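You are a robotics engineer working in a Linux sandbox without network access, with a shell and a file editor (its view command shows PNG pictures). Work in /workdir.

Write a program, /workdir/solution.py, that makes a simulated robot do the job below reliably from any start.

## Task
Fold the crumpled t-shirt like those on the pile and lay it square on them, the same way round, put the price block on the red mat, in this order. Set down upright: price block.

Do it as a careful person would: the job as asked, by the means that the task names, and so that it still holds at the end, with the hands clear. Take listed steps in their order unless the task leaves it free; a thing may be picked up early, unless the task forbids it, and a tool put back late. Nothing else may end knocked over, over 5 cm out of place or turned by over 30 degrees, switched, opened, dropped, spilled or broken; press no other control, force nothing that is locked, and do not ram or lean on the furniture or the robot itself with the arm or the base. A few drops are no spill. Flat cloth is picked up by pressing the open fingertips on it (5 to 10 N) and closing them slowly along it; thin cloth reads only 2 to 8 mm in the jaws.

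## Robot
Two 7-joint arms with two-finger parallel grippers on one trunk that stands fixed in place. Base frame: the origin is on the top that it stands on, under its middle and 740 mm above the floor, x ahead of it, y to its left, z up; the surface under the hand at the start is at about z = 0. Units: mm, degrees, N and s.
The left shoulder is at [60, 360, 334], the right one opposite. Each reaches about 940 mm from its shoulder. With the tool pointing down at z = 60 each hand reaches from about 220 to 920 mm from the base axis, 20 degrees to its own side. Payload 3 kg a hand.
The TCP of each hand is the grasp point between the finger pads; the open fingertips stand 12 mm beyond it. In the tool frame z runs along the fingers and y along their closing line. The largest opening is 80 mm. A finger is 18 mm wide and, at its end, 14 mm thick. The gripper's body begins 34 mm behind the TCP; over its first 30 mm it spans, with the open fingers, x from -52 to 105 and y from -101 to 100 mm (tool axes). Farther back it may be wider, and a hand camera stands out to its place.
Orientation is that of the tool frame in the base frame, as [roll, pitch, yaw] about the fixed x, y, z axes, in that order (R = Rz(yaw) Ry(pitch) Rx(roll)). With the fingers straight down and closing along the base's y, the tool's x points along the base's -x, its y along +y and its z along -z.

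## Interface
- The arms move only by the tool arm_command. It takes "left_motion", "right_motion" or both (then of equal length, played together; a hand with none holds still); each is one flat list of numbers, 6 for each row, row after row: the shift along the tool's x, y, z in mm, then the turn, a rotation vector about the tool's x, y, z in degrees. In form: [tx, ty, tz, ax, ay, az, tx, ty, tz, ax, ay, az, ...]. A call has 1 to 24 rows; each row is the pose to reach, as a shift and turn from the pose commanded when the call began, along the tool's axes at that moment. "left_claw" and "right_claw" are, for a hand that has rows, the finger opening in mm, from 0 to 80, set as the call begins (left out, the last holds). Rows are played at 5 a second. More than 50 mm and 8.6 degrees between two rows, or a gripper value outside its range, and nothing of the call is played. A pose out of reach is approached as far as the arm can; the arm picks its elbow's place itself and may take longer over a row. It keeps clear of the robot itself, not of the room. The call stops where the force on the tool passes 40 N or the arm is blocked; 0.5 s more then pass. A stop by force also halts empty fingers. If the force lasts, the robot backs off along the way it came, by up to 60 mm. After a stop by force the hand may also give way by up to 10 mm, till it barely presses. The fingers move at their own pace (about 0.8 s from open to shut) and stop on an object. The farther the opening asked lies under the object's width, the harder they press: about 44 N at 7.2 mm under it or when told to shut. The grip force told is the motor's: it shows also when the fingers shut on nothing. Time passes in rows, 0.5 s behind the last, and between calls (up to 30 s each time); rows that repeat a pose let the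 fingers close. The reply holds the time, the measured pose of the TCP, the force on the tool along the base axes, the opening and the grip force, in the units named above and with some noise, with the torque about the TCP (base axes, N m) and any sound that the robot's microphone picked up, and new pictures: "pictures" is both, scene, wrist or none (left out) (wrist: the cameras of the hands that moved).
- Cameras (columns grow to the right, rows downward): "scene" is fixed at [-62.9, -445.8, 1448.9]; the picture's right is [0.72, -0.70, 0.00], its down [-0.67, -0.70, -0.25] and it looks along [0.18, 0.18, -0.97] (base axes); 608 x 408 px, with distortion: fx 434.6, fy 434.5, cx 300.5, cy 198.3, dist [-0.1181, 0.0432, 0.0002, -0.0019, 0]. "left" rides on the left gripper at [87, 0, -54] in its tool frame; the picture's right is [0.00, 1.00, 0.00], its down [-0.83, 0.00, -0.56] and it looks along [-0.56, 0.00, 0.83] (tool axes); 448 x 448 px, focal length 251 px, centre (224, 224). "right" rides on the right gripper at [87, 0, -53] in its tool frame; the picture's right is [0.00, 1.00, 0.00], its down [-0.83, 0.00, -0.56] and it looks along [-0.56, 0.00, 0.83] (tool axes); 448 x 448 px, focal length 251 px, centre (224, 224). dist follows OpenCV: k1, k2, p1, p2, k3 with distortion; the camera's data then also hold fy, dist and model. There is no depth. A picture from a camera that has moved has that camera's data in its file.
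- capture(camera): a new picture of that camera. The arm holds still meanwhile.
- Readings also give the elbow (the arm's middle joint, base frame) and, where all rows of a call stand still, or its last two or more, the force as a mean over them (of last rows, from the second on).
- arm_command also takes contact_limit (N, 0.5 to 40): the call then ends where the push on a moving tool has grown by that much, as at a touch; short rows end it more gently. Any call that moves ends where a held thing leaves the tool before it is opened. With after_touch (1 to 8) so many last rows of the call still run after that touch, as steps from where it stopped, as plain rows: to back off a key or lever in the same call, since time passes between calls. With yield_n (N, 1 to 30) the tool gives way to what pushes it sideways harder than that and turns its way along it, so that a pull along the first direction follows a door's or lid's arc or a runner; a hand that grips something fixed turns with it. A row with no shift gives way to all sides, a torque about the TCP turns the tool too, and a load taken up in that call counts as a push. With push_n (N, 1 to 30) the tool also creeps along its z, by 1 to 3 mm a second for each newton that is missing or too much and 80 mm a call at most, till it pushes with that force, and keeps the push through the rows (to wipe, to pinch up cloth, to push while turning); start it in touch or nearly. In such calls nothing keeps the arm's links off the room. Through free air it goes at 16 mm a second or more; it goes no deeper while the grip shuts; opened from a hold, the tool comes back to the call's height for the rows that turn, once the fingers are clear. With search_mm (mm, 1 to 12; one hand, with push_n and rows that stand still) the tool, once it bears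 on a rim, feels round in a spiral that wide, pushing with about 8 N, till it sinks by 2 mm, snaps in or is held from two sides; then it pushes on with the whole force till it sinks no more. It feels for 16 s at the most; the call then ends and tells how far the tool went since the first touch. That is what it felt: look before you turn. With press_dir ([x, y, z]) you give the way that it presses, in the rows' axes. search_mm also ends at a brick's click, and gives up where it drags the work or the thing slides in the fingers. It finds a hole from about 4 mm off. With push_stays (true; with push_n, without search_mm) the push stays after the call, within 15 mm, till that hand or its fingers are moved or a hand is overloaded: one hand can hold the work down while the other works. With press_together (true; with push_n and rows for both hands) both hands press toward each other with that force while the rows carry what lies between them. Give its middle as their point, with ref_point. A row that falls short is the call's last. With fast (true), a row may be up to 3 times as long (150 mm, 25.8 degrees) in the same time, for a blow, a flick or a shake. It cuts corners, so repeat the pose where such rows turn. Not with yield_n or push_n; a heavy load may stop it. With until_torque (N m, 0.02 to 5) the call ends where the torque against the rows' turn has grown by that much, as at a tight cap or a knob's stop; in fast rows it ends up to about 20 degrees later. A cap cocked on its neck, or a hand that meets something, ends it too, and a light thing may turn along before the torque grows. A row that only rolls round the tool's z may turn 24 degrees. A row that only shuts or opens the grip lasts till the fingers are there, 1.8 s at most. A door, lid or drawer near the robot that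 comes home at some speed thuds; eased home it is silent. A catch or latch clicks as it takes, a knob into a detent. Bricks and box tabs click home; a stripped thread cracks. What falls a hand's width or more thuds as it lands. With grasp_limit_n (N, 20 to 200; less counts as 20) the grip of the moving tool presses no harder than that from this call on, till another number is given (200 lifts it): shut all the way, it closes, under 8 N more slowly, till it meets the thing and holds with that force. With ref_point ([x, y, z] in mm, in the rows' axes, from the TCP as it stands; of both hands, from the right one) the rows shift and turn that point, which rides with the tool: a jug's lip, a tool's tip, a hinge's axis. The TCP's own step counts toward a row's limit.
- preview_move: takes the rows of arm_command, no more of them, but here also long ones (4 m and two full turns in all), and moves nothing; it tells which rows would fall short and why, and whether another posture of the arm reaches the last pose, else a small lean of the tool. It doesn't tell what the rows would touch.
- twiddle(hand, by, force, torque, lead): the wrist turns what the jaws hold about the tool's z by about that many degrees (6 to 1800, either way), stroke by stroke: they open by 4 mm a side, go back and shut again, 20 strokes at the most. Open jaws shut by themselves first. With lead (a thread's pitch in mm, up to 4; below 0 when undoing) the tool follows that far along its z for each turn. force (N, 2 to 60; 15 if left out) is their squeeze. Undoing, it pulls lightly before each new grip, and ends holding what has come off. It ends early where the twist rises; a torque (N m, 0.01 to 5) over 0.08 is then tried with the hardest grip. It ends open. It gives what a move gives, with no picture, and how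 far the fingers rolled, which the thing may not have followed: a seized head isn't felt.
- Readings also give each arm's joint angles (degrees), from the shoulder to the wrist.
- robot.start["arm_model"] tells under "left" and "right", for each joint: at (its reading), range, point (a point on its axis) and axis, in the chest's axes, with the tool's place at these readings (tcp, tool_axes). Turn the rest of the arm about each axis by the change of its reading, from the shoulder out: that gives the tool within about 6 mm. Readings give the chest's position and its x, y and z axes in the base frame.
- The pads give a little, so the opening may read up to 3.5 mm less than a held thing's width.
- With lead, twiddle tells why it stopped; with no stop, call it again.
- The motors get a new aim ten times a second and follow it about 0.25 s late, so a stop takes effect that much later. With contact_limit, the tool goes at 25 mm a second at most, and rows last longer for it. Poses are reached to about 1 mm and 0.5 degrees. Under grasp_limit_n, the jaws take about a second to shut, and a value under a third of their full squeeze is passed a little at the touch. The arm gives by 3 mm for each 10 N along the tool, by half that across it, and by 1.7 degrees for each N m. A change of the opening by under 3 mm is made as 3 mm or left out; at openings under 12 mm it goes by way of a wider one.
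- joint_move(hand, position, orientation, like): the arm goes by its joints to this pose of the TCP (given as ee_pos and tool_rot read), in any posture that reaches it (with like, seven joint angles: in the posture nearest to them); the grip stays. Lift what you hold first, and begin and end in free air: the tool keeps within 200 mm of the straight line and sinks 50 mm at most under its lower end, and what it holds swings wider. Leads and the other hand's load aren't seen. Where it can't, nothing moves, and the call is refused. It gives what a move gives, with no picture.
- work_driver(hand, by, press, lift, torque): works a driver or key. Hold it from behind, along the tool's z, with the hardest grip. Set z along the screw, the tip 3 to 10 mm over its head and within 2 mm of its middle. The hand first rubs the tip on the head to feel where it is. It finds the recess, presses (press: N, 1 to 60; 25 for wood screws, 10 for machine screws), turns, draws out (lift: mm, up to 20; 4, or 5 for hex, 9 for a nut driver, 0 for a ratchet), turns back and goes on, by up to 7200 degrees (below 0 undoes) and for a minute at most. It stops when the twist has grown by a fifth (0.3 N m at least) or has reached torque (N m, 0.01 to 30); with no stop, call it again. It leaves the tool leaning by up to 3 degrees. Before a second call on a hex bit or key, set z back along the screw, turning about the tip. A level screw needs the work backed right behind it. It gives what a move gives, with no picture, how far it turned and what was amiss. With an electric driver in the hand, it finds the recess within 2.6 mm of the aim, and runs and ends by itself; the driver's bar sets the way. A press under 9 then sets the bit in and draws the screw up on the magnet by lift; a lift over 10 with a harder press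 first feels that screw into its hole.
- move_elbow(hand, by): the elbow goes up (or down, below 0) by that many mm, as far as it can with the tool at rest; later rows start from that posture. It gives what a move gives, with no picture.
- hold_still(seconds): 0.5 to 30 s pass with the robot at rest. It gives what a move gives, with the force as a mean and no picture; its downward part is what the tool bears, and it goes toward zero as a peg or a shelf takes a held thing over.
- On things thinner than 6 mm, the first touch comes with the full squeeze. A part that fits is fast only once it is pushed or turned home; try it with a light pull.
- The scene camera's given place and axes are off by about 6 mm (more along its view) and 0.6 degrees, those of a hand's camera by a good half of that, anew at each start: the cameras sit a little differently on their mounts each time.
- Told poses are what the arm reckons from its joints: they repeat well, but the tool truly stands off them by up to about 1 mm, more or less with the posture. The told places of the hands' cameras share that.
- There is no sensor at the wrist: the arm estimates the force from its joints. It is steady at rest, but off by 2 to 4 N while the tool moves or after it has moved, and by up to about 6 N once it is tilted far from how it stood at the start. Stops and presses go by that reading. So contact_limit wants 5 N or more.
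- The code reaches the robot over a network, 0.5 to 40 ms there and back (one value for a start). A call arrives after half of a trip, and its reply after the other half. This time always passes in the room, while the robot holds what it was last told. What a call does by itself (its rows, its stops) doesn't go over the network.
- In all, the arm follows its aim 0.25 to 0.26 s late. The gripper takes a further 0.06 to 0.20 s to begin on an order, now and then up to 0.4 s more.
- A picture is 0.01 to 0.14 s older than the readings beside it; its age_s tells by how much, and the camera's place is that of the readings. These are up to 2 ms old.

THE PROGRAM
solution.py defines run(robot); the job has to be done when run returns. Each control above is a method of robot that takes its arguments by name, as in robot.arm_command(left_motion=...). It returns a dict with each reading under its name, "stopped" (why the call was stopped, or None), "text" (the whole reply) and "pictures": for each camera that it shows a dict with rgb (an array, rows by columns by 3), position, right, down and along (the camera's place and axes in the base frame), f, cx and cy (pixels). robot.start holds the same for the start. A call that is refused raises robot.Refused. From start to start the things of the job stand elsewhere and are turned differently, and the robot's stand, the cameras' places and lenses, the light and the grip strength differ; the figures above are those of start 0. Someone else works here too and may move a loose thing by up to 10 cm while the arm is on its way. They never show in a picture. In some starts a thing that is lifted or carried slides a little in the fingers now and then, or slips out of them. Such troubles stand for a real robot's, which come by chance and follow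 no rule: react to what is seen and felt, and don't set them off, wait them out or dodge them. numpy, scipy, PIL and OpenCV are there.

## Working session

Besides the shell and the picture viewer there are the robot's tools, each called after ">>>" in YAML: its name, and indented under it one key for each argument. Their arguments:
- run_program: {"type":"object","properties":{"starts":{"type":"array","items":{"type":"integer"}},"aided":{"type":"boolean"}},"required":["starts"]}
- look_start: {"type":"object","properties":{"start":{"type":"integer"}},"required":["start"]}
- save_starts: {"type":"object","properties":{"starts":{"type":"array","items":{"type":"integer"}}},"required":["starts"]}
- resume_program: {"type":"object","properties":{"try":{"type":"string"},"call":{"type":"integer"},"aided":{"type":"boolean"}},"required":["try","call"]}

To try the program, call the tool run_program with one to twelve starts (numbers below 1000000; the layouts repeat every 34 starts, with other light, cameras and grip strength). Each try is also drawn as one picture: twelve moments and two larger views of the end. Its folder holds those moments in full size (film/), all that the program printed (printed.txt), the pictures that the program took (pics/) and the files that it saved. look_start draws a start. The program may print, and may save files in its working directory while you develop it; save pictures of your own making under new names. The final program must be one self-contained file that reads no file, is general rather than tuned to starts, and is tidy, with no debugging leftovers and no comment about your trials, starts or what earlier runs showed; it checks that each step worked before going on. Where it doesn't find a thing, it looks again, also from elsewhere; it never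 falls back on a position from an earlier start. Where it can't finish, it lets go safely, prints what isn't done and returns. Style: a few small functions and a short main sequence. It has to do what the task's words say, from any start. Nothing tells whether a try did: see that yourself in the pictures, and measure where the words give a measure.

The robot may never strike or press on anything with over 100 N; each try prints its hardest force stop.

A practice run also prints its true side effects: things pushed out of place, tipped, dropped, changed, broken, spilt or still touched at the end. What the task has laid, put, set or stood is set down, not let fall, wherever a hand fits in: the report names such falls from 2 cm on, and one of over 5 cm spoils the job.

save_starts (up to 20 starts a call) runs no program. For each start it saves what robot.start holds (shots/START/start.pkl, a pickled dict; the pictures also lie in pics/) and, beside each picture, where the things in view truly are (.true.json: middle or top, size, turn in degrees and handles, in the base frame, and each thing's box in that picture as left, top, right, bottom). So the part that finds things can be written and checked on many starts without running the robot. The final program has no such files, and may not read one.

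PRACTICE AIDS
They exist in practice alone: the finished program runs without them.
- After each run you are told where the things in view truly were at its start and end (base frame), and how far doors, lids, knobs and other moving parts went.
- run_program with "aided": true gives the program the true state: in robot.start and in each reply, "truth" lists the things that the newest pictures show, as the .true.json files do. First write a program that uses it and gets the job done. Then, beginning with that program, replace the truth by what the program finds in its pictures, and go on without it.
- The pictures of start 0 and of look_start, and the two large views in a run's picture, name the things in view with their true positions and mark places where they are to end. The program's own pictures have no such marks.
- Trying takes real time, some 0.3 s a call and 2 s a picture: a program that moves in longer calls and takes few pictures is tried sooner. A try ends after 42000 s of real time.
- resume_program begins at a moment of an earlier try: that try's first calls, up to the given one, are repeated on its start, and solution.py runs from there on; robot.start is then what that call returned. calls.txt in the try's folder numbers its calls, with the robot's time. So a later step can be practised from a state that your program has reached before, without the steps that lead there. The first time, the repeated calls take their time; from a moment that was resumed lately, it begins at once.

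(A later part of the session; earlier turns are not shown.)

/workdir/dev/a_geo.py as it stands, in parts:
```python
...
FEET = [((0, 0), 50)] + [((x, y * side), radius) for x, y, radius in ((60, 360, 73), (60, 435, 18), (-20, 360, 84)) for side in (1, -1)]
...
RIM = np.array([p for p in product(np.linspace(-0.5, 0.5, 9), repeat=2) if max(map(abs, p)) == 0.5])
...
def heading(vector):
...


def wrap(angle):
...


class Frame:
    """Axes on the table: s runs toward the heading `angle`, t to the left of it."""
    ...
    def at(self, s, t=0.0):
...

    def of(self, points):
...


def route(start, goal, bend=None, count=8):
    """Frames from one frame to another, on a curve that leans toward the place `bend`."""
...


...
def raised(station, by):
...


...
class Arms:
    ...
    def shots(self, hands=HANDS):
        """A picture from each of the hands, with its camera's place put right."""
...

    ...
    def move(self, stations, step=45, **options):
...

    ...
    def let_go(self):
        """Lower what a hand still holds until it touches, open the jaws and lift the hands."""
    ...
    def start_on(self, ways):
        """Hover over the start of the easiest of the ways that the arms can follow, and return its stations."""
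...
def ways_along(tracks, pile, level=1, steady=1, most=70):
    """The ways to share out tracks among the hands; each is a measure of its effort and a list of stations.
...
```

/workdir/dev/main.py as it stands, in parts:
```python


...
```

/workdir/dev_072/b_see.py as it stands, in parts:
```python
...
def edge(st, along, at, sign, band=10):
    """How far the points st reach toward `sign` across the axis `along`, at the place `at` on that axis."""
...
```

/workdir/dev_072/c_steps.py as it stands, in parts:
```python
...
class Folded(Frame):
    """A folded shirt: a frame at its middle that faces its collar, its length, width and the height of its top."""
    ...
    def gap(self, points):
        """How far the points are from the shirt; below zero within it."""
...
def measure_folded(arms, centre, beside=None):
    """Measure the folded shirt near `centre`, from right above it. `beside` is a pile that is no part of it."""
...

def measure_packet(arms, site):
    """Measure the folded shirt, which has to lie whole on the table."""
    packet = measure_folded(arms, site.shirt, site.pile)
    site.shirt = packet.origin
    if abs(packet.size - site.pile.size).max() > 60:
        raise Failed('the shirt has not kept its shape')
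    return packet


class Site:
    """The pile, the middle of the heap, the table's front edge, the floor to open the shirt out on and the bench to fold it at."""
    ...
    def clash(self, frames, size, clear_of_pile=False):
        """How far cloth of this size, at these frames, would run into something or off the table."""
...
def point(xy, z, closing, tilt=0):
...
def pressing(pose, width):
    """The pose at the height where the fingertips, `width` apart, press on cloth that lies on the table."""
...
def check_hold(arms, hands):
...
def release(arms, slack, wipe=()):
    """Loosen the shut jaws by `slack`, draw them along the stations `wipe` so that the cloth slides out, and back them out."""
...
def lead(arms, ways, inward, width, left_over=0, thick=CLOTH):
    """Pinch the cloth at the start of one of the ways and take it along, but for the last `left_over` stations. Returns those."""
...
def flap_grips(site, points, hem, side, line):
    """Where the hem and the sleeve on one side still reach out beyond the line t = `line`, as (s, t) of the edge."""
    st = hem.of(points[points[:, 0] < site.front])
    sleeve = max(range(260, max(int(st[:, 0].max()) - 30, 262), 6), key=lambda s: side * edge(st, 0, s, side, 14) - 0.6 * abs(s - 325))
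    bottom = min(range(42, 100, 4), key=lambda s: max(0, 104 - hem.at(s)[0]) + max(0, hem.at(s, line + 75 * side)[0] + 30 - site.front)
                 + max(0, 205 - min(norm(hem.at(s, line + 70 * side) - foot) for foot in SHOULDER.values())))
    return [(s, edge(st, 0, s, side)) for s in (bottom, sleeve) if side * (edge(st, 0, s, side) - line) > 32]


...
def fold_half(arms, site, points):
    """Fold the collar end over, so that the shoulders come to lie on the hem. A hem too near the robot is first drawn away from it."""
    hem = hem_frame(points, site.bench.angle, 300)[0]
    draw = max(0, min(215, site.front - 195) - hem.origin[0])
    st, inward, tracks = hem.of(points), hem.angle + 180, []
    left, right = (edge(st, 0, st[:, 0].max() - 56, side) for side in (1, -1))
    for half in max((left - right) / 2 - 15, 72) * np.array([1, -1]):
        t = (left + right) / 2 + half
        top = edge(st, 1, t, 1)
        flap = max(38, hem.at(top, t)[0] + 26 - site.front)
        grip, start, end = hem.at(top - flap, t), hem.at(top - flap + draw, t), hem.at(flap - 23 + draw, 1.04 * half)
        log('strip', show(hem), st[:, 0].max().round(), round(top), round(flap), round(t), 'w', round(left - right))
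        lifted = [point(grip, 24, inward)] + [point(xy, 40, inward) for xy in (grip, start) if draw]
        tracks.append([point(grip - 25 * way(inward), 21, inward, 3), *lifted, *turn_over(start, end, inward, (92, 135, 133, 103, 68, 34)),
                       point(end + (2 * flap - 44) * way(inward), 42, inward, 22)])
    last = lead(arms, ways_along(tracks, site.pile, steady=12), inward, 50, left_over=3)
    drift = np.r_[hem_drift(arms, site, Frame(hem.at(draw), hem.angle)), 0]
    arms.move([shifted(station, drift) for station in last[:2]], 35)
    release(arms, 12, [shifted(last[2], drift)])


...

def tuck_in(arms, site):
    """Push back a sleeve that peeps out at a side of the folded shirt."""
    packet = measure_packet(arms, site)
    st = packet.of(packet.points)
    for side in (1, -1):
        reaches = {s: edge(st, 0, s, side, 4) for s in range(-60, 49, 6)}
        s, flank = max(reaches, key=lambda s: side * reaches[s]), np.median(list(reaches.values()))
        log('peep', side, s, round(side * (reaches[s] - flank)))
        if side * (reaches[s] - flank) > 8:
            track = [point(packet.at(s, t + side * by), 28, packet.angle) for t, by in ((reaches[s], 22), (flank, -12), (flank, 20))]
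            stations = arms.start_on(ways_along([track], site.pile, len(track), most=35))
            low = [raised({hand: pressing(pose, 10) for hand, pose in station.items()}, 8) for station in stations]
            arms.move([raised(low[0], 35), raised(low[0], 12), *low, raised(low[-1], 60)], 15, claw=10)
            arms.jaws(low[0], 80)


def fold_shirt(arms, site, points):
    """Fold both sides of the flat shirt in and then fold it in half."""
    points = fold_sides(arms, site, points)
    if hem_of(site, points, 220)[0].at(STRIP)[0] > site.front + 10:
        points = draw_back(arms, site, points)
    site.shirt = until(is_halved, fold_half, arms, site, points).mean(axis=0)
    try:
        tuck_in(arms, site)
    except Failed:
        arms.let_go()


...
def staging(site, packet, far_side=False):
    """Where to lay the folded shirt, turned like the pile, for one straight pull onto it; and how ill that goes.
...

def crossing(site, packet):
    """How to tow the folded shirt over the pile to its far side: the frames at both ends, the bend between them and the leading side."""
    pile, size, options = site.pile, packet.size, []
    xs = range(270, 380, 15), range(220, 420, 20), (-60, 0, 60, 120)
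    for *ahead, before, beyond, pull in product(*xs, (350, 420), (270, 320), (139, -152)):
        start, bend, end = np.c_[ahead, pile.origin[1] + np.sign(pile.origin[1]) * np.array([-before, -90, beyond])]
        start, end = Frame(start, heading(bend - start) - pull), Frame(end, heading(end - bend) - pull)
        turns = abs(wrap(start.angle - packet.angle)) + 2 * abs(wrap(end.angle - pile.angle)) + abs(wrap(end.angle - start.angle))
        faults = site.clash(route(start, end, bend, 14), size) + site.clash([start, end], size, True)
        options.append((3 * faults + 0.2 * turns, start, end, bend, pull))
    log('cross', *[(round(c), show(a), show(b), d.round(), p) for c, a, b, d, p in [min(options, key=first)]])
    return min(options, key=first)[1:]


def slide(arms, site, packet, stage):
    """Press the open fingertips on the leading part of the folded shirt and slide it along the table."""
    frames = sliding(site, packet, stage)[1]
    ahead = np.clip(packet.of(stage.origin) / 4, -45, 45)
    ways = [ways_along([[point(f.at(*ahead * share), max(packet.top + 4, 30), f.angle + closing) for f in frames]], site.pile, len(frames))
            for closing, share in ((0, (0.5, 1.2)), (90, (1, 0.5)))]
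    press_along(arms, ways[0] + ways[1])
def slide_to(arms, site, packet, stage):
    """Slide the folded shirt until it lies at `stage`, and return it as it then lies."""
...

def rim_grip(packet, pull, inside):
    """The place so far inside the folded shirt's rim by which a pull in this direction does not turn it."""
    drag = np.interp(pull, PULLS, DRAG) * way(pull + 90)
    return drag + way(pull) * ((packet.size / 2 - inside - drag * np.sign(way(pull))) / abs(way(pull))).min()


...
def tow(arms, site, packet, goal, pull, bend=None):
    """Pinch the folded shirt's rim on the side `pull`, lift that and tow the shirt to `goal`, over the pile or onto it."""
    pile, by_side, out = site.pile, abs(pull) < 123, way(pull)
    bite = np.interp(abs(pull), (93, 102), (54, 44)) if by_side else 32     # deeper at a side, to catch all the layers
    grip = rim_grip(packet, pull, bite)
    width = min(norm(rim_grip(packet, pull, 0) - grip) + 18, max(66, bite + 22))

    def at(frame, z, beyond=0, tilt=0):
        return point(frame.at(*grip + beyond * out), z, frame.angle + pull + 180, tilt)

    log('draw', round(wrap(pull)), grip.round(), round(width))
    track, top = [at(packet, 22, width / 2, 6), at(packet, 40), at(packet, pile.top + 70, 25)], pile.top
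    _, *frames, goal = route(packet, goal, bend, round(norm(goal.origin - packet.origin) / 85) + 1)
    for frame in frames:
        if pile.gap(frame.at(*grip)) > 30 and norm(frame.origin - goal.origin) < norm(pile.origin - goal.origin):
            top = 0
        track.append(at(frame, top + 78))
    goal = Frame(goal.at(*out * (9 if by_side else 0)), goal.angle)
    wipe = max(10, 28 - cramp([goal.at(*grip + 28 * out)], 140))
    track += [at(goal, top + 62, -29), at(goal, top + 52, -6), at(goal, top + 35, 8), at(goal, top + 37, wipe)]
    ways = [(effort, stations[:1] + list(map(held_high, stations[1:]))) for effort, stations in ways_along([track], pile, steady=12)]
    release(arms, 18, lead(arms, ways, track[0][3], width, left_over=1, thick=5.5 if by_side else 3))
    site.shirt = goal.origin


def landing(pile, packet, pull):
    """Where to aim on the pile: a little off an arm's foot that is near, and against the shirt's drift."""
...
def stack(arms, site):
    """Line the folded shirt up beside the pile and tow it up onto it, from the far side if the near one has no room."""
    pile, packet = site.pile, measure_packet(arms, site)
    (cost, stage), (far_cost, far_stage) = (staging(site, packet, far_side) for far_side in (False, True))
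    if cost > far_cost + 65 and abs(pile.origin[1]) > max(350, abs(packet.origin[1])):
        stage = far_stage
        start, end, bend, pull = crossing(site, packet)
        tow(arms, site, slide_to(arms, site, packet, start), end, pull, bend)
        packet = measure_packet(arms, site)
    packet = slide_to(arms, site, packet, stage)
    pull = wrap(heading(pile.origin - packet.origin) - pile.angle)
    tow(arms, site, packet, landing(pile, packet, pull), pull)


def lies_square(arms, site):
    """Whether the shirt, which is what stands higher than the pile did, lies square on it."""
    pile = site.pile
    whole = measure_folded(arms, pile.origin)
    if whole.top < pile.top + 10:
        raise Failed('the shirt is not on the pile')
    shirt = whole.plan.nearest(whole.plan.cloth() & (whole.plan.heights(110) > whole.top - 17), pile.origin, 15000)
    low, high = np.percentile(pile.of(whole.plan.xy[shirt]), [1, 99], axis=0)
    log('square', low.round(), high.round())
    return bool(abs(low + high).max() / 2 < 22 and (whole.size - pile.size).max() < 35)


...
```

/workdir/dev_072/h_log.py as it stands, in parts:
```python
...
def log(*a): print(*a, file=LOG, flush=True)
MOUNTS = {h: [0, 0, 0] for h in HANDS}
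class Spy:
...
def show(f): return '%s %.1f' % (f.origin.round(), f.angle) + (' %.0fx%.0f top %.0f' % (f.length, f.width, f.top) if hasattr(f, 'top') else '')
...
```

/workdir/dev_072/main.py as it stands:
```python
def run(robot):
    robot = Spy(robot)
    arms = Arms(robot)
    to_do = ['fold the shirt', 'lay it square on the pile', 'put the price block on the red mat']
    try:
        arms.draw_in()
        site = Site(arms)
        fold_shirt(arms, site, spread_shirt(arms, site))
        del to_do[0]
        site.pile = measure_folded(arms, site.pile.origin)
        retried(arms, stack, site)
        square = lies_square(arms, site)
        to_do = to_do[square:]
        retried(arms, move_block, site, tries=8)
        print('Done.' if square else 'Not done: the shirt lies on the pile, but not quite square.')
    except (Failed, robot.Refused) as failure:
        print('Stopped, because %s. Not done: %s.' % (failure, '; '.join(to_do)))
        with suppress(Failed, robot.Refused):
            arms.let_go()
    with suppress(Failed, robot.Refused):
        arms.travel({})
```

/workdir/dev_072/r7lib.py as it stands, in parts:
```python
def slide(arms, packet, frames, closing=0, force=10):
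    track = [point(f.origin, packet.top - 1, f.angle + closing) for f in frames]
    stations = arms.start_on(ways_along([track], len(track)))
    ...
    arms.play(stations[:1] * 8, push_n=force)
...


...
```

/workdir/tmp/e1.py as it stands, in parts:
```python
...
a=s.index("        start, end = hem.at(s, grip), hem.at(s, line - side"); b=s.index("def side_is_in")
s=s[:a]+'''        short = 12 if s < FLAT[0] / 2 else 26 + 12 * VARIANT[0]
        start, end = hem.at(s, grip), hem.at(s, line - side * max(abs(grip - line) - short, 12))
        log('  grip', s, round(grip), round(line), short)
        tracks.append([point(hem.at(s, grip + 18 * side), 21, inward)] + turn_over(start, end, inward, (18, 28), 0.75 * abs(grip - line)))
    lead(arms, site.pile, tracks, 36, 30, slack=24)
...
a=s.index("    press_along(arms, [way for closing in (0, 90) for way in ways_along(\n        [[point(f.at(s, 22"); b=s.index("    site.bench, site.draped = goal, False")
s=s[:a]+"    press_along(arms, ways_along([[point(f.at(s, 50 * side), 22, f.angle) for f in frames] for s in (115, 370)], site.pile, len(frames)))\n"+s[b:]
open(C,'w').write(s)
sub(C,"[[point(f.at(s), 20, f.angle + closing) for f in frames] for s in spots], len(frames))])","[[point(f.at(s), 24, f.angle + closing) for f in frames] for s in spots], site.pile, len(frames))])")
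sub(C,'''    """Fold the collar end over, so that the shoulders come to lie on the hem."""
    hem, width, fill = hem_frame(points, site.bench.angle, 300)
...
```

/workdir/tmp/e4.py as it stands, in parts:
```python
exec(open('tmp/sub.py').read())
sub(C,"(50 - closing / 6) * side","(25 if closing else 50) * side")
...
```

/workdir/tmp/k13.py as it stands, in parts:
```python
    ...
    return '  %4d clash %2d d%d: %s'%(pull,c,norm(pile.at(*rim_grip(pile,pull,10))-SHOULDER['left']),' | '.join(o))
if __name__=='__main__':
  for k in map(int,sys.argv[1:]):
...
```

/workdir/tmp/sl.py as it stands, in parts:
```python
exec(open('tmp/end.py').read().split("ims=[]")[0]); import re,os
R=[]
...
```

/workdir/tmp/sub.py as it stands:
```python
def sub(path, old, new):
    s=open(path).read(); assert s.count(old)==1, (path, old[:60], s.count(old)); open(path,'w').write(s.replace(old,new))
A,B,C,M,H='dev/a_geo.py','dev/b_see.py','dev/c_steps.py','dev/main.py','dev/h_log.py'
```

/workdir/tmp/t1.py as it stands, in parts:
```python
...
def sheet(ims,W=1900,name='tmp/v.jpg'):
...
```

```bash
cd /workdir; python3 - <<'E'
exec(open('tmp/sub.py').read())
sub(C,"""    bite = np.interp(abs(pull), (93, 102), (54, 44)) if by_side else 32     # deeper at a side, to catch all the layers
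    grip = rim_grip(packet, pull, bite)
    width = min(norm(rim_grip(packet, pull, 0) - grip) + 18, max(66, bite + 22))
""","""    rim = rim_grip(packet, pull, 0)
    bite = np.interp(abs(pull), (93, 102), (54, 44)) if by_side else 32     # deeper at a side, to catch all the layers
    bite += np.clip(norm(packet.of(packet.points) - rim, axis=1).min() - 4, 0, 14)      # and where the cloth falls short of the rim
    grip = rim_grip(packet, pull, bite)
    width = min(norm(rim - grip) + 18, max(66, bite + 22), 80)
""")
sub(C,"max(0, 104 - hem.at(s)[0])","max(0, 122 - hem.at(s)[0])")
sub(C,"""    draw = max(0, min(215, site.front - 195) - hem.origin[0])
""","""    draw = max(0, min(np.interp(abs(hem.origin[1]), (170, 210), (215, 245)), site.front - 195) - hem.origin[0])
""")
old=open(C).read(); a=old.index('def tuck_in'); b=old.index('def fold_shirt')
sub(C,old[a:b],'')
sub(C,"""    try:
        tuck_in(arms, site)
    except Failed:
        arms.let_go()
""","")
sub(C,"def rim_grip(",'''def tucked(arms, site, packet):
    """Push back a sleeve that peeps out at a side of the folded shirt, and return the shirt as it then lies."""
    st = packet.of(packet.points)
    for side in (1, -1):
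        reaches = {s: edge(st, 0, s, side, 4) for s in range(-60, 49, 6)}
        s, flank = max(reaches, key=lambda s: side * reaches[s]), np.median(list(reaches.values()))
        log('peep', side, s, round(side * (reaches[s] - flank)))
        if side * (reaches[s] - flank) > 8:
            track = [point(packet.at(s, t + side * by), 28, packet.angle) for t, by in ((reaches[s], 22), (flank, -12), (flank, 20))]
            with suppress(Failed):
                stations = arms.start_on(ways_along([track], site.pile, len(track), most=35))
                low = [raised({hand: pressing(pose, 10) for hand, pose in station.items()}, 8) for station in stations]
                arms.move([raised(low[0], 35), raised(low[0], 12), *low, raised(low[-1], 60)], 15, claw=10)
            arms.let_go()
            return measure_packet(arms, site)
    return packet


def rim_grip(''')
sub(C,"""    pile, packet = site.pile, measure_packet(arms, site)
    (cost, stage), (far_cost, far_stage) = (staging(site, packet, far_side) for far_side in (False, True))
    if cost > far_cost + 65 and abs(pile.origin[1]) > max(350, abs(packet.origin[1])):
        stage = far_stage
        start, end, bend, pull = crossing(site, packet)
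        tow(arms, site, slide_to(arms, site, packet, start), end, pull, bend)
        packet = measure_packet(arms, site)
    packet = slide_to(arms, site, packet, stage)
    pull = wrap(heading(pile.origin - packet.origin) - pile.angle)
    tow(arms, site, packet, landing(pile, packet, pull), pull)
""","""    site.pile = measure_folded(arms, site.pile.origin)
    packet = tucked(arms, site, measure_packet(arms, site))
    (cost, stage), (far_cost, _) = (staging(site, packet, far_side) for far_side in (False, True))
    if cost > far_cost + 65 and abs(site.pile.origin[1]) > max(350, abs(packet.origin[1])):
        start, end, bend, pull = crossing(site, packet)
        tow(arms, site, slide_to(arms, site, packet, start), end, pull, bend)
        site.pile = measure_folded(arms, site.pile.origin)
        packet = measure_packet(arms, site)
        stage = staging(site, packet, True)[1]
    packet = tucked(arms, site, slide_to(arms, site, packet, stage))
    pull = wrap(heading(site.pile.origin - packet.origin) - site.pile.angle)
    tow(arms, site, packet, landing(site.pile, packet, pull), pull)
""")
sub(C,"""    return bool(abs(low + high).max() / 2 < 22 and (whole.size - pile.size).max() < 35)""",
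"""    return bool(abs(low + high).max() / 2 < 22 and (np.maximum(-low, high) - pile.size / 2).max() < 25 and (whole.size - pile.size).max() < 35)""")
sub(M,"""        site.pile = measure_folded(arms, site.pile.origin)
""","")
E
grep -h "^square" runs/07[1-3]*/log.txt | tr -s ' ' | tr '\n' ';' ; echo; grep -h -m1 "^folded" runs/073*/log.txt | awk '{print $(NF-2),$NF}' | tr '\n' ';'
```

```text
square [-105. -100.] [112. 101.];square [-120. -91.] [ 95. 100.];square [-98. -96.] [104. 85.];square [-114. -82.] [ 95. 108.];square [-104. -96.] [101. 96.];square [-106. -100.] [106. 82.];square [-105. -101.] [104. 92.];square [-102. -104.] [105. 88.];square [ -90. -102.] [105. 94.];square [-104. -101.] [103. 96.];square [-103. -99.] [102. 98.];square [-110. -108.] [99. 88.];square [-104. -94.] [110. 106.];square [-101. -98.] [104. 91.];square [-100. -111.] [116. 86.];square [-106. -94.] [101. 95.];square [-104. -89.] [100. 90.];square [ -97. -102.] [100. 87.];square [-104. -99.] [106. 100.];square [-106. -93.] [106. 99.];square [-106. -113.] [105. 91.];square [-102. -107.] [102. 89.];square [-104. -102.] [106. 109.];square [-102. -95.] [103. 95.];square [-94. -99.] [110. 84.];square [-101. -104.] [104. 102.];square [-101. -104.] [108. 87.];square [-100. -97.] [103. 86.];square [ -98. -105.] [104. 86.];square [ -95. -106.] [103. 90.];square [-101. -103.] [104. 91.];square [-110. -122.] [107. 84.];square [-100. -90.] [116. 98.];square [-103. -103.] [107. 93.];square [-116. -103.] [93. 90.];
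225x184 34;224x187 34;227x186 33;225x183 34;225x184 33;224x183 36;224x186 34;223x184 36;227x187 32;226x185 34;225x186 34;223x185 36;
```

```bash
cd /workdir; for f in runs/05[2-9]*/log.txt runs/06[0-6]*/log.txt runs/07[1-2]*/log.txt; do grep -q '^cross' $f && python3 - $f <<'E'
import sys,re,numpy as np
t=open(sys.argv[1]).read().split('\n'); out=[]; p0=None; n=0
for l in t:
    if l.startswith('draw '): n+=1
    if l.startswith('truepile'):
        v=np.array(eval(l[9:].replace('np.float64','')))
        if p0 is None: p0=v
        else: out.append('tow%d:(%d,%d,%d°)'%(n,*(v-p0)[:2],(v[2]-p0[2]+180)%360-180))
s=int(sys.argv[1].split('start')[1].split('/')[0])
if p0 is not None: print('%s L%d %s'%(sys.argv[1][5:8],s%34,' '.join(out)),end=' | ')
E
done
```

```text
052 L2  | 052 L7  | 052 L17 tow2:(4,-11,0°) | 052 L31 tow2:(5,-10,-4°) | 052 L24 tow2:(8,-10,-2°) | 053 L27 tow2:(15,-18,-7°) | 053 L28  | 054 L2 tow1:(-2,7,10°) | 054 L7  | 055 L17  | 055 L24  | 055 L31  | 062 L2 tow1:(-2,5,10°) | 062 L7  | 062 L17  | 062 L24 tow2:(6,-3,0°) | 062 L28 tow1:(-7,9,14°) | 062 L31  | 063 L2  | 063 L27  | 063 L31  | 064 L2 tow1:(-7,17,31°) tow1:(-12,25,42°) tow2:(3,-3,37°) | 064 L7 tow1:(-16,20,22°) | 064 L21  | 064 L27 tow2:(32,-16,-5°) | 066 L2 tow1:(-2,3,4°) | 066 L7 tow2:(8,-8,0°) | 066 L17 tow2:(3,-5,0°) | 066 L21 tow2:(4,-7,-3°) | 066 L24 tow2:(11,-6,0°) | 066 L27  | 066 L31 tow2:(18,-33,-3°) | 071 L24  | 071 L28  | 071 L31 tow2:(4,-6,-1°) | 072 L2 tow1:(-3,8,15°) | 072 L17 tow2:(2,-3,1°) | 072 L21 tow2:(6,-9,-4°) | 072 L27 tow1:(-7,5,8°) | 072 L31  | 
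```

```bash
cd /workdir; cat > tmp/cr.py <<'E'
exec(open('tmp/end.py').read().split("ims=[]")[0]); import re,os
class P(Folded):
    def __init__(s,v): Frame.__init__(s,v[:2],v[2]); s.length,s.width=s.size=np.array(v[3:5]); s.top=v[5]; s.rim=s.origin+RIM*s.size@s.axes
def case(d):
    t=open(d+'/log.txt').read(); F=[list(map(float,m)) for m in re.findall(r'^folded \[ *(-?\d+)\. +(-?\d+)\.\] (-?[\d.]+) (\d+)x(\d+) top (\d+)',t[:t.index('\ncross')],re.M)]
    s=re.search(r'^site ([\d.]+) .*?(\[\[.*?\]\])',t,re.M); site=Site.__new__(Site); site.front=float(s[1]); site.blocks=np.array(eval(s[2])); site.pile=P(F[0])
    return site,P([f for f in F if f[5]<30][-1]),t
def draw(site,pk,frames,txt):
    im=np.full((330,420,3),255,np.uint8); q=lambda p:(int((1080-p[1])*.4),int((520-p[0])*.4))
    poly=lambda f,size,c: cv2.polylines(im,[np.array([q(f.at(a*size[0]/2,b*size[1]/2)) for a,b in((1,1),(1,-1),(-1,-1),(-1,1))])],True,c,1,16)
    for f in frames: poly(f,pk.size,(200,150,0))
    poly(site.pile,site.pile.size,(0,0,255)); cv2.line(im,q((site.front,0)),q((site.front,1100)),(0,0,0))
    for c,r in FEET+[(b,34) for b in site.blocks]: cv2.circle(im,q(c),int(r*.4),(0,0,0),1,16)
    cv2.putText(im,txt,(4,14),0,.42,(0,0,0),1); return im
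CASES='072_start376 072_start405 073_start415 072_start391 073_start429 073_start432 073_start435 073_start436'.split()
if __name__=='__main__':
  ims=[]
  for d in CASES:
    site,pk,t=case('runs/'+d); a,b,bend,pull=crossing(site,pk); fr=route(a,b,bend,14)
    ims.append(draw(site,pk,fr[::2]+[b],'L%d gap %.0f clash %.0f pull %d'%(int(d[9:])%34,min(site.pile.gap(f.origin) for f in fr),site.clash(fr,pk.size),pull)))
  sheet(ims,1700)
E
python3 tmp/cr.py
```

```text
Traceback (most recent call last):
  File "/workdir/tmp/cr.py", line 19, in <module>
    site,pk,t=case('runs/'+d); a,b,bend,pull=crossing(site,pk); fr=route(a,b,bend,14)
                                             ~~~~~~~~^^^^^^^^^
  File "<string>", line 495, in crossing
  File "<string>", line 7, in show
AttributeError: 'Frame' object has no attribute 'rgb'
```

View /workdir/tmp/v.jpg

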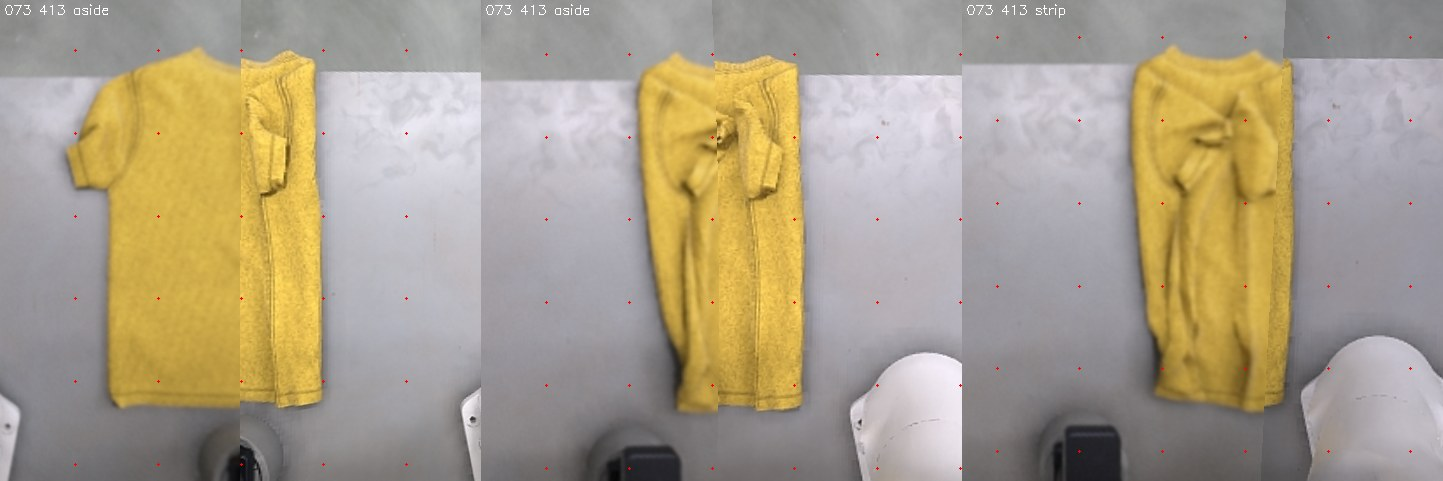

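```bash
cd /workdir; sed -i '1a show=lambda *a:0' tmp/cr.py; python3 tmp/cr.py
```

```text
(no output)
```

View /workdir/tmp/v.jpg

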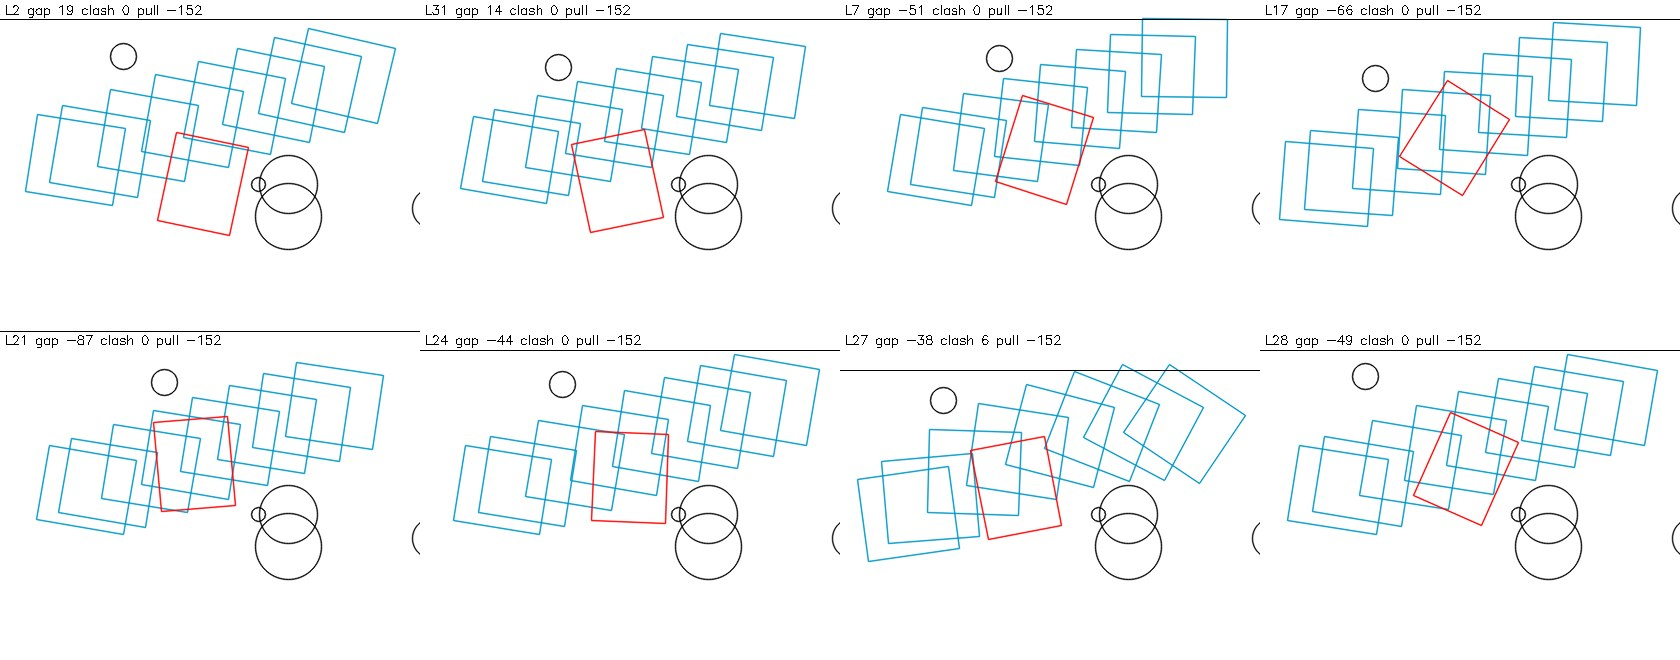

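```bash
cd /workdir; cat dev/mk.sh; cat dev/r13.py | head -30; grep -n -B3 -A1 -E "^(cross|peep 1)" runs/073_start410/log.txt | cut -c1-110; grep -E "^site" runs/073_start410/log.txt; grep -m1 "^folded" runs/073_start410/log.txt
```

```text
#!/bin/sh
# mk.sh runfile : builds solution.py for practice
cd /workdir; cat dev/a_geo.py dev/b_see.py dev/c_steps.py dev/h_log.py "$@" > solution.py; python3 -m py_compile solution.py


def tb(robot):
    t = robot.truth['price block']; return t['centre'], t['yaw'], t['tilt']

def run(robot):
    global find
    robot = Spy(robot); arms = Arms(robot); arms.draw_in(); site = Site(arms)
    mat, home = find(arms, site, RED, MAT), find(arms, site, WOOD, BLOCK, *site.blocks)
    goal = [mat]
    def find(arms, site, colour, size, place=None):
        if size == MAT: return goal[0]
        arms.shots([nearer(mat.origin)]); c, yaw, tilt = tb(robot); log('T', tb(robot))
        if tilt > 10: raise SystemExit(print('TIPPED', tb(robot)))
        return Frame(c[:2], yaw)
    n = 0
    for k in range(22):
        try:
            move_block(arms, site); goal[0] = home if goal[0] is mat else mat
        except Failed as f:
            n += 1; log('FAILED', f); arms.let_go()
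    find(arms, site, WOOD, BLOCK); print('failures', n)
159-137 joi 0 r t=258.4 real=1115  l(330 640 480) F1 o79.6 j-37,0,135,-11 r(333 -116 330) F-2 o80.0 j-23,-6,14
160-138 shot right []
161-folded [ 294. -160.] 177.1 205x185 top 28
162:peep 1 18 2
163-peep -1 -30 2
--
175-folded [ 294. -160.] 177.3 205x184 top 28
176-stage False (246, '[192. 835.] 166.2')
177-stage True (61, '[-148.  885.] 166.2')
178:cross (54, '[330. 221.] 261.1', '[120. 891.] 258.3', array([240., 481.]), -152)
179-  ways [('r', 9, 1), ('l', 32, 7), ('l', 50, 19)] 
site 469.0 [143.  93.] [67.  0.] 0.0 [[380.0, 769.0]] {'left': [-2.9, 0.4, 7.5], 'right': [-2.3, 1.0, 1.5]}
folded [ 61. 572.] 167.5 225x184 top 34
```

```bash
cd /workdir; grep -B1 -E "^folded \[330" runs/073_start410/log.txt | cut -c1-60; cat > dev/r14.py <<'E'


def run(robot):
    robot = Spy(robot); arms = Arms(robot)
    MOUNTS.update({'left': [-2.9, 0.4, 7.5], 'right': [-2.3, 1.0, 1.5]}); arms.mounts = {h: np.array(m) for h, m in MOUNTS.items()}
    site = Site.__new__(Site); site.front, site.blocks, site.shirt = 469, [np.array([380., 769.])], np.array([330., 220.])
    pile = site.pile = Folded.__new__(Folded); Frame.__init__(pile, (61, 572), 167.5)
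    pile.length, pile.width = pile.size = np.array([225., 184.]); pile.top = 34; pile.rim = pile.origin + RIM * pile.size @ pile.axes
    packet = measure_packet(arms, site)
    bend, end = np.array(BEND, float), np.array(END, float)
    tow(arms, site, packet, Frame(end, heading(end - bend) + 152), -152, bend)
    p = measure_folded(arms, pile.origin); k = measure_packet(arms, site)
    print('pile', show(p), 'packet', show(k), [(t['centre'], t['yaw']) for n, t in robot.truth.items() if 'folded' in n])
E
printf '\nBEND, END = (270, 420), (-40, 860)\n' > tmp/p.py; sh dev/mk.sh dev/r14.py tmp/p.py
```

```text
160 shot left []
folded [330. 220.] -101.1 211x186 top 26
```

>>> resume_program:
  try: "073_start410"
  call: 160
  aided: true

```text
start 410: the program ran to its end; ended at 330 s after 21 calls; force stops 0; side effects: none; picture: runs/074_start410/film.png
truly, at the start (base frame, mm): yellow t-shirt middle [143.0, 95.0, 28.0], its own corners (two of the hem, then the upper outer ends) [[208.0, 103.0, 2.0], [148.0, 172.0, 2.0], [109.0, 186.0, 1.0], [215.0, 36.0, 1.0]], the middle of its top edge [43.0, 75.0, 2.0], 21% lying open; price block middle [382.0, 768.0, 17.0], turned 27.0 degrees; red mat top [375.0, 575.0, 3.0], turned 90.0 degrees
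truly, at the end (base frame, mm): yellow t-shirt middle [-40.0, 864.0, 14.0], its own corners (two of the hem, then the upper outer ends) [[8.0, 772.0, 10.0], [-54.0, 775.0, 10.0], [-98.0, 871.0, 9.0], [15.0, 875.0, 9.0]], the middle of its top edge [-31.0, 756.0, 7.0], 27% lying open; price block middle [382.0, 768.0, 17.0], turned 27.0 degrees; red mat top [375.0, 575.0, 3.0], turned 90.0 degrees
pile [ 61. 573.] 167.5 225x185 top 34 packet [-36. 857.] -81.9 219x186 top 27 [([61.0, 572.0, 31.0], 77.0), ([51.0, 573.0, 10.0], 74.0)]
```

```bash
cd /workdir; printf '\nBEND, END = (240, 481), (120, 891)\n' > tmp/p.py; sh dev/mk.sh dev/r14.py tmp/p.py
```

```text
(no output)
```

>>> resume_program:
  try: "073_start410"
  call: 160
  aided: true

```text
start 410: the program ran to its end; ended at 335 s after 21 calls; force stops 0; side effects: none; picture: runs/075_start410/film.png
truly, at the start (base frame, mm): yellow t-shirt middle [143.0, 95.0, 28.0], its own corners (two of the hem, then the upper outer ends) [[208.0, 103.0, 2.0], [148.0, 172.0, 2.0], [109.0, 186.0, 1.0], [215.0, 36.0, 1.0]], the middle of its top edge [43.0, 75.0, 2.0], 21% lying open; price block middle [382.0, 768.0, 17.0], turned 27.0 degrees; red mat top [375.0, 575.0, 3.0], turned 90.0 degrees
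truly, at the end (base frame, mm): yellow t-shirt middle [123.0, 897.0, 14.0], its own corners (two of the hem, then the upper outer ends) [[145.0, 795.0, 13.0], [80.0, 818.0, 11.0], [71.0, 921.0, 9.0], [176.0, 891.0, 9.0]], the middle of its top edge [92.0, 795.0, 6.0], 26% lying open; price block middle [382.0, 768.0, 17.0], turned 27.0 degrees; red mat top [375.0, 575.0, 3.0], turned 90.0 degrees; folded yellow t-shirt middle [47.0, 607.0, 31.0], turned 124.0 degrees
pile [ 49. 604.] -151.4 232x200 top 33 packet [125. 890.] -98.5 220x186 top 26 [([47.0, 607.0, 31.0], 124.0), ([42.0, 598.0, 10.0], 109.0)]
```

```bash
cd /workdir; printf '\nBEND, END = (240, 481), (0, 870)\n' > tmp/p.py; sh dev/mk.sh dev/r14.py tmp/p.py
```

```text
(no output)
```

>>> resume_program:
  try: "073_start410"
  call: 160
  aided: true

```text
start 410: the program ran to its end; ended at 330 s after 21 calls; force stops 0; side effects: none; picture: runs/076_start410/film.png
truly, at the start (base frame, mm): yellow t-shirt middle [143.0, 95.0, 28.0], its own corners (two of the hem, then the upper outer ends) [[208.0, 103.0, 2.0], [148.0, 172.0, 2.0], [109.0, 186.0, 1.0], [215.0, 36.0, 1.0]], the middle of its top edge [43.0, 75.0, 2.0], 21% lying open; price block middle [382.0, 768.0, 17.0], turned 27.0 degrees; red mat top [375.0, 575.0, 3.0], turned 90.0 degrees
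truly, at the end (base frame, mm): yellow t-shirt middle [1.0, 875.0, 14.0], its own corners (two of the hem, then the upper outer ends) [[46.0, 779.0, 11.0], [-19.0, 786.0, 10.0], [-57.0, 885.0, 9.0], [56.0, 883.0, 9.0]], the middle of its top edge [3.0, 766.0, 6.0], 26% lying open; price block middle [382.0, 768.0, 17.0], turned 27.0 degrees; red mat top [375.0, 575.0, 3.0], turned 90.0 degrees
pile [ 61. 571.] 170.3 228x186 top 33 packet [  4. 868.] -84.6 220x187 top 24 [([61.0, 571.0, 31.0], 80.0), ([51.0, 573.0, 10.0], 74.0)]
```

```bash
cd /workdir; python3 - <<'E'
exec(open('tmp/sub.py').read())
old=open(C).read(); a=old.index('def crossing'); b=old.index('def slide(')
sub(C,old[a:b],'''def crossing(site, packet):
    """How to tow the folded shirt over the pile to its far side: the frames at both ends, the bend between them and the leading side.

    The way leads near the pile's middle, since a drag on its rim would turn the pile.
    """
    pile, size, options = site.pile, packet.size, []
    xs = range(270, 380, 15), range(220, 420, 20), (-60, 0, 60, 120)
    for *ahead, before, beyond, pull in product(*xs, (350, 420), (270, 320), (139, -152)):
        start, bend, end = np.c_[ahead, pile.origin[1] + np.sign(pile.origin[1]) * np.array([-before, -110, beyond])]
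        start, end = Frame(start, heading(bend - start) - pull), Frame(end, heading(end - bend) - pull)
        frames = route(start, end, bend, 14)
        turns = abs(wrap(start.angle - packet.angle)) + 2 * abs(wrap(end.angle - pile.angle)) + abs(wrap(end.angle - start.angle))
        faults = site.clash(frames, size) + site.clash([start, end], size, True)
        lever = min(norm(frame.origin - pile.origin) for frame in frames)
        options.append((3 * faults + 0.2 * turns + 0.5 * max(lever, 40), start, end, bend, pull))
    log('cross', *[(round(c), show(a), show(b), d.round(), p) for c, a, b, d, p in [min(options, key=first)]])
    return min(options, key=first)[1:]


''')
s=open('tmp/cr.py').read().replace("'L%d gap %.0f clash %.0f pull %d'%(int(d[9:])%34,min(site.pile.gap(f.origin) for f in fr),site.clash(fr,pk.size),pull)","'L%d lever %.0f clash %.0f pull %d a %.0f %.0f'%(int(d[9:])%34,min(norm(site.pile.origin-f.origin) for f in route(a,b,bend,99)),site.clash(fr,pk.size),pull,a.angle,b.angle)")
open('tmp/cr.py','w').write(s)
E
time python3 tmp/cr.py
```

```text
real	0m10.795s
user	0m10.892s
sys	0m0.048s
```

View /workdir/tmp/v.jpg

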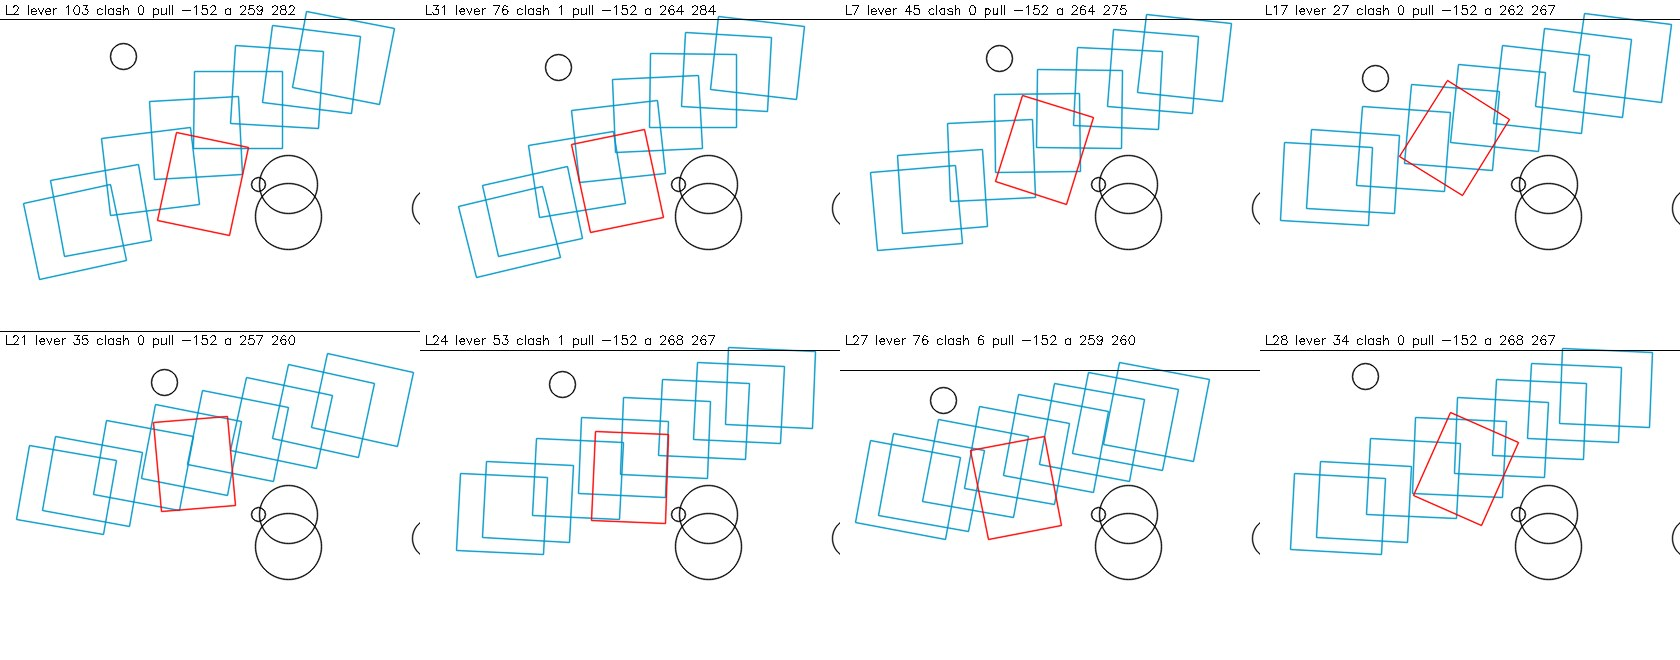

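```bash
cd /workdir; python3 - <<'E'
exec(open('tmp/sub.py').read())
sub(C,"0.5 * max(lever, 40)","0.5 * max(lever, 70)")
sub(C,"""def measure_packet(arms, site):""",'''def measure_pile(arms, site):
    """Measure the pile anew, since it may have been moved. Where something lies against it, the last measure stands."""
    pile = measure_folded(arms, site.pile.origin)
    if abs(pile.size - site.pile.size).max() < 30:
        site.pile = pile


def measure_packet(arms, site):''')
s=open(C).read().replace("site.pile = measure_folded(arms, site.pile.origin)","measure_pile(arms, site)"); open(C,'w').write(s)
sub(C,"""    return bool(abs(low + high).max() / 2 < 22 and (np.maximum(-low, high) - pile.size / 2).max() < 25 and (whole.size - pile.size).max() < 35)""",
"""    beyond = np.maximum(-low, high) - pile.size / 2
    return bool(abs(low + high).max() / 2 < 22 and beyond.max() < 25 and (whole.size - pile.size).max() < 35)""")
E
python3 tmp/cr.py; sh dev/mk.sh dev/main.py; grep -n "measure_pile" dev/*.py
```

```text
dev/c_steps.py:71:def measure_pile(arms, site):
dev/c_steps.py:598:    measure_pile(arms, site)
dev/c_steps.py:604:        measure_pile(arms, site)
```

View /workdir/tmp/v.jpg

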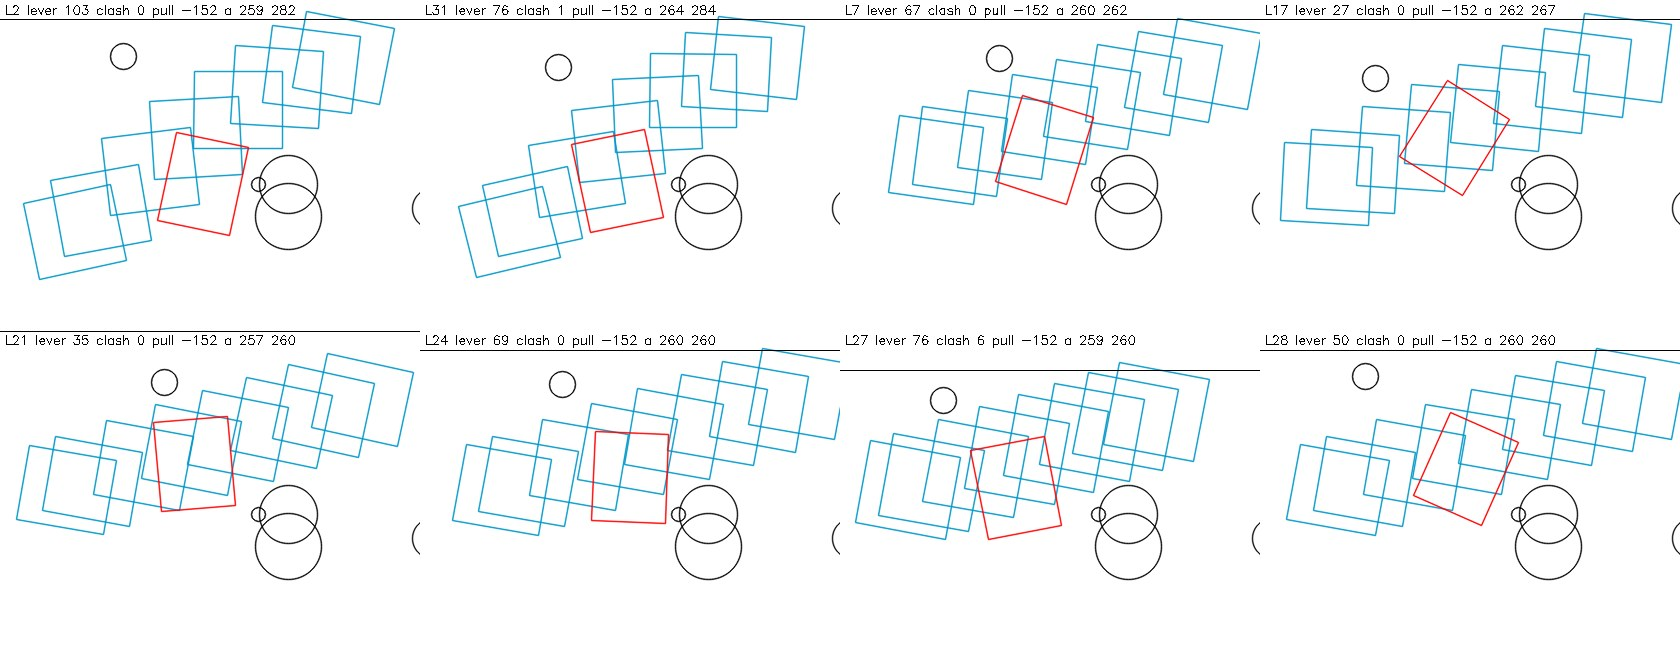

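```bash
cd /workdir; python3 - <<'E'
import glob,re,numpy as np
R=[]
for f in sorted(glob.glob('runs/0[5-7]*/log.txt')):
    if int(f[5:8])<55: continue
    t=open(f).read().split('\n'); p=None; n=0; pull=None; done=False
    for l in t:
        if l.startswith('draw '): pull=float(l.split()[1]); before=p; op=None
        if l.startswith('truepile'): p=np.array(eval(l[9:].replace('np.float64','')))
        if l.startswith('square'): done=True; break
    if not done or p is None or pull is None or before is None or not any(l.startswith('site') for l in t): continue
    a=np.radians(before[2]+pull); d=(p-before)[:2]
    R.append((pull,d@[np.cos(a),np.sin(a)],d@[-np.sin(a),np.cos(a)],(p[2]-before[2]+180)%360-180,int(f.split('start')[1].split('/')[0])%34))
R=np.array(R); A=np.isin(R[:,4],[0,1,3,4,6,8,11,13,14,15,16,18,19,22,26,29,30]); Cc=np.isin(R[:,4],[9,10,12,23,25])
for name,m in (('A corner',A&(abs(R[:,0])>123)),('A side',A&(abs(R[:,0])<=123)),('C',Cc),('B side',~A&~Cc&(R[:,0]<0)),('B <140',~A&~Cc&(R[:,0]>0)&(R[:,0]<140)),('B >140',~A&~Cc&(R[:,0]>=140))):
    print(name,len(R[m]),'along',np.sort(R[m,1].round().astype(int)).tolist(),'turn',[int(x) for x in R[m,3] if abs(x)>2])
E
```

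```text
A corner 16 along [0, 0, 0, 0, 0, 0, 0, 0, 0, 0, 0, 0, 0, 5, 7, 9] turn []
A side 5 along [0, 0, 7, 10, 17] turn []
C 11 along [0, 0, 3, 4, 7, 7, 8, 14, 16, 18, 24] turn [5, 3, 3]
B side 16 along [0, 0, 0, 0, 2, 10, 11, 11, 12, 13, 13, 15, 16, 23, 25, 38] turn [6, 5, 4, 6, 4, 6]
B <140 16 along [0, 0, 0, 0, 0, 0, 0, 0, 0, 0, 0, 7, 8, 10, 21, 37] turn [-5, -3, -3, -4]
B >140 13 along [0, 0, 0, 0, 0, 0, 0, 4, 6, 7, 11, 13, 35] turn [-5]
```

```bash
cd /workdir; python3 - <<'E'
exec(open('tmp/sub.py').read())
sub(C,"""    release(arms, 18, lead(arms, ways, track[0][3], width, left_over=1, thick=5.5 if by_side else 3))
""","""    last = lead(arms, ways, track[0][3], width, left_over=4, thick=5.5 if by_side else 3)
    log('peek0', len(arms.shots(last[0])) if top else '')
    arms.move(last[:1], 32)
    log('peek1', len(arms.shots(last[0])) if top else '')
    arms.move(last[1:3], 32)
    check_hold(arms, last[0])
    release(arms, 18, last[3:])
""")
E
sh dev/mk.sh dev/main.py
```

```text
(no output)
```

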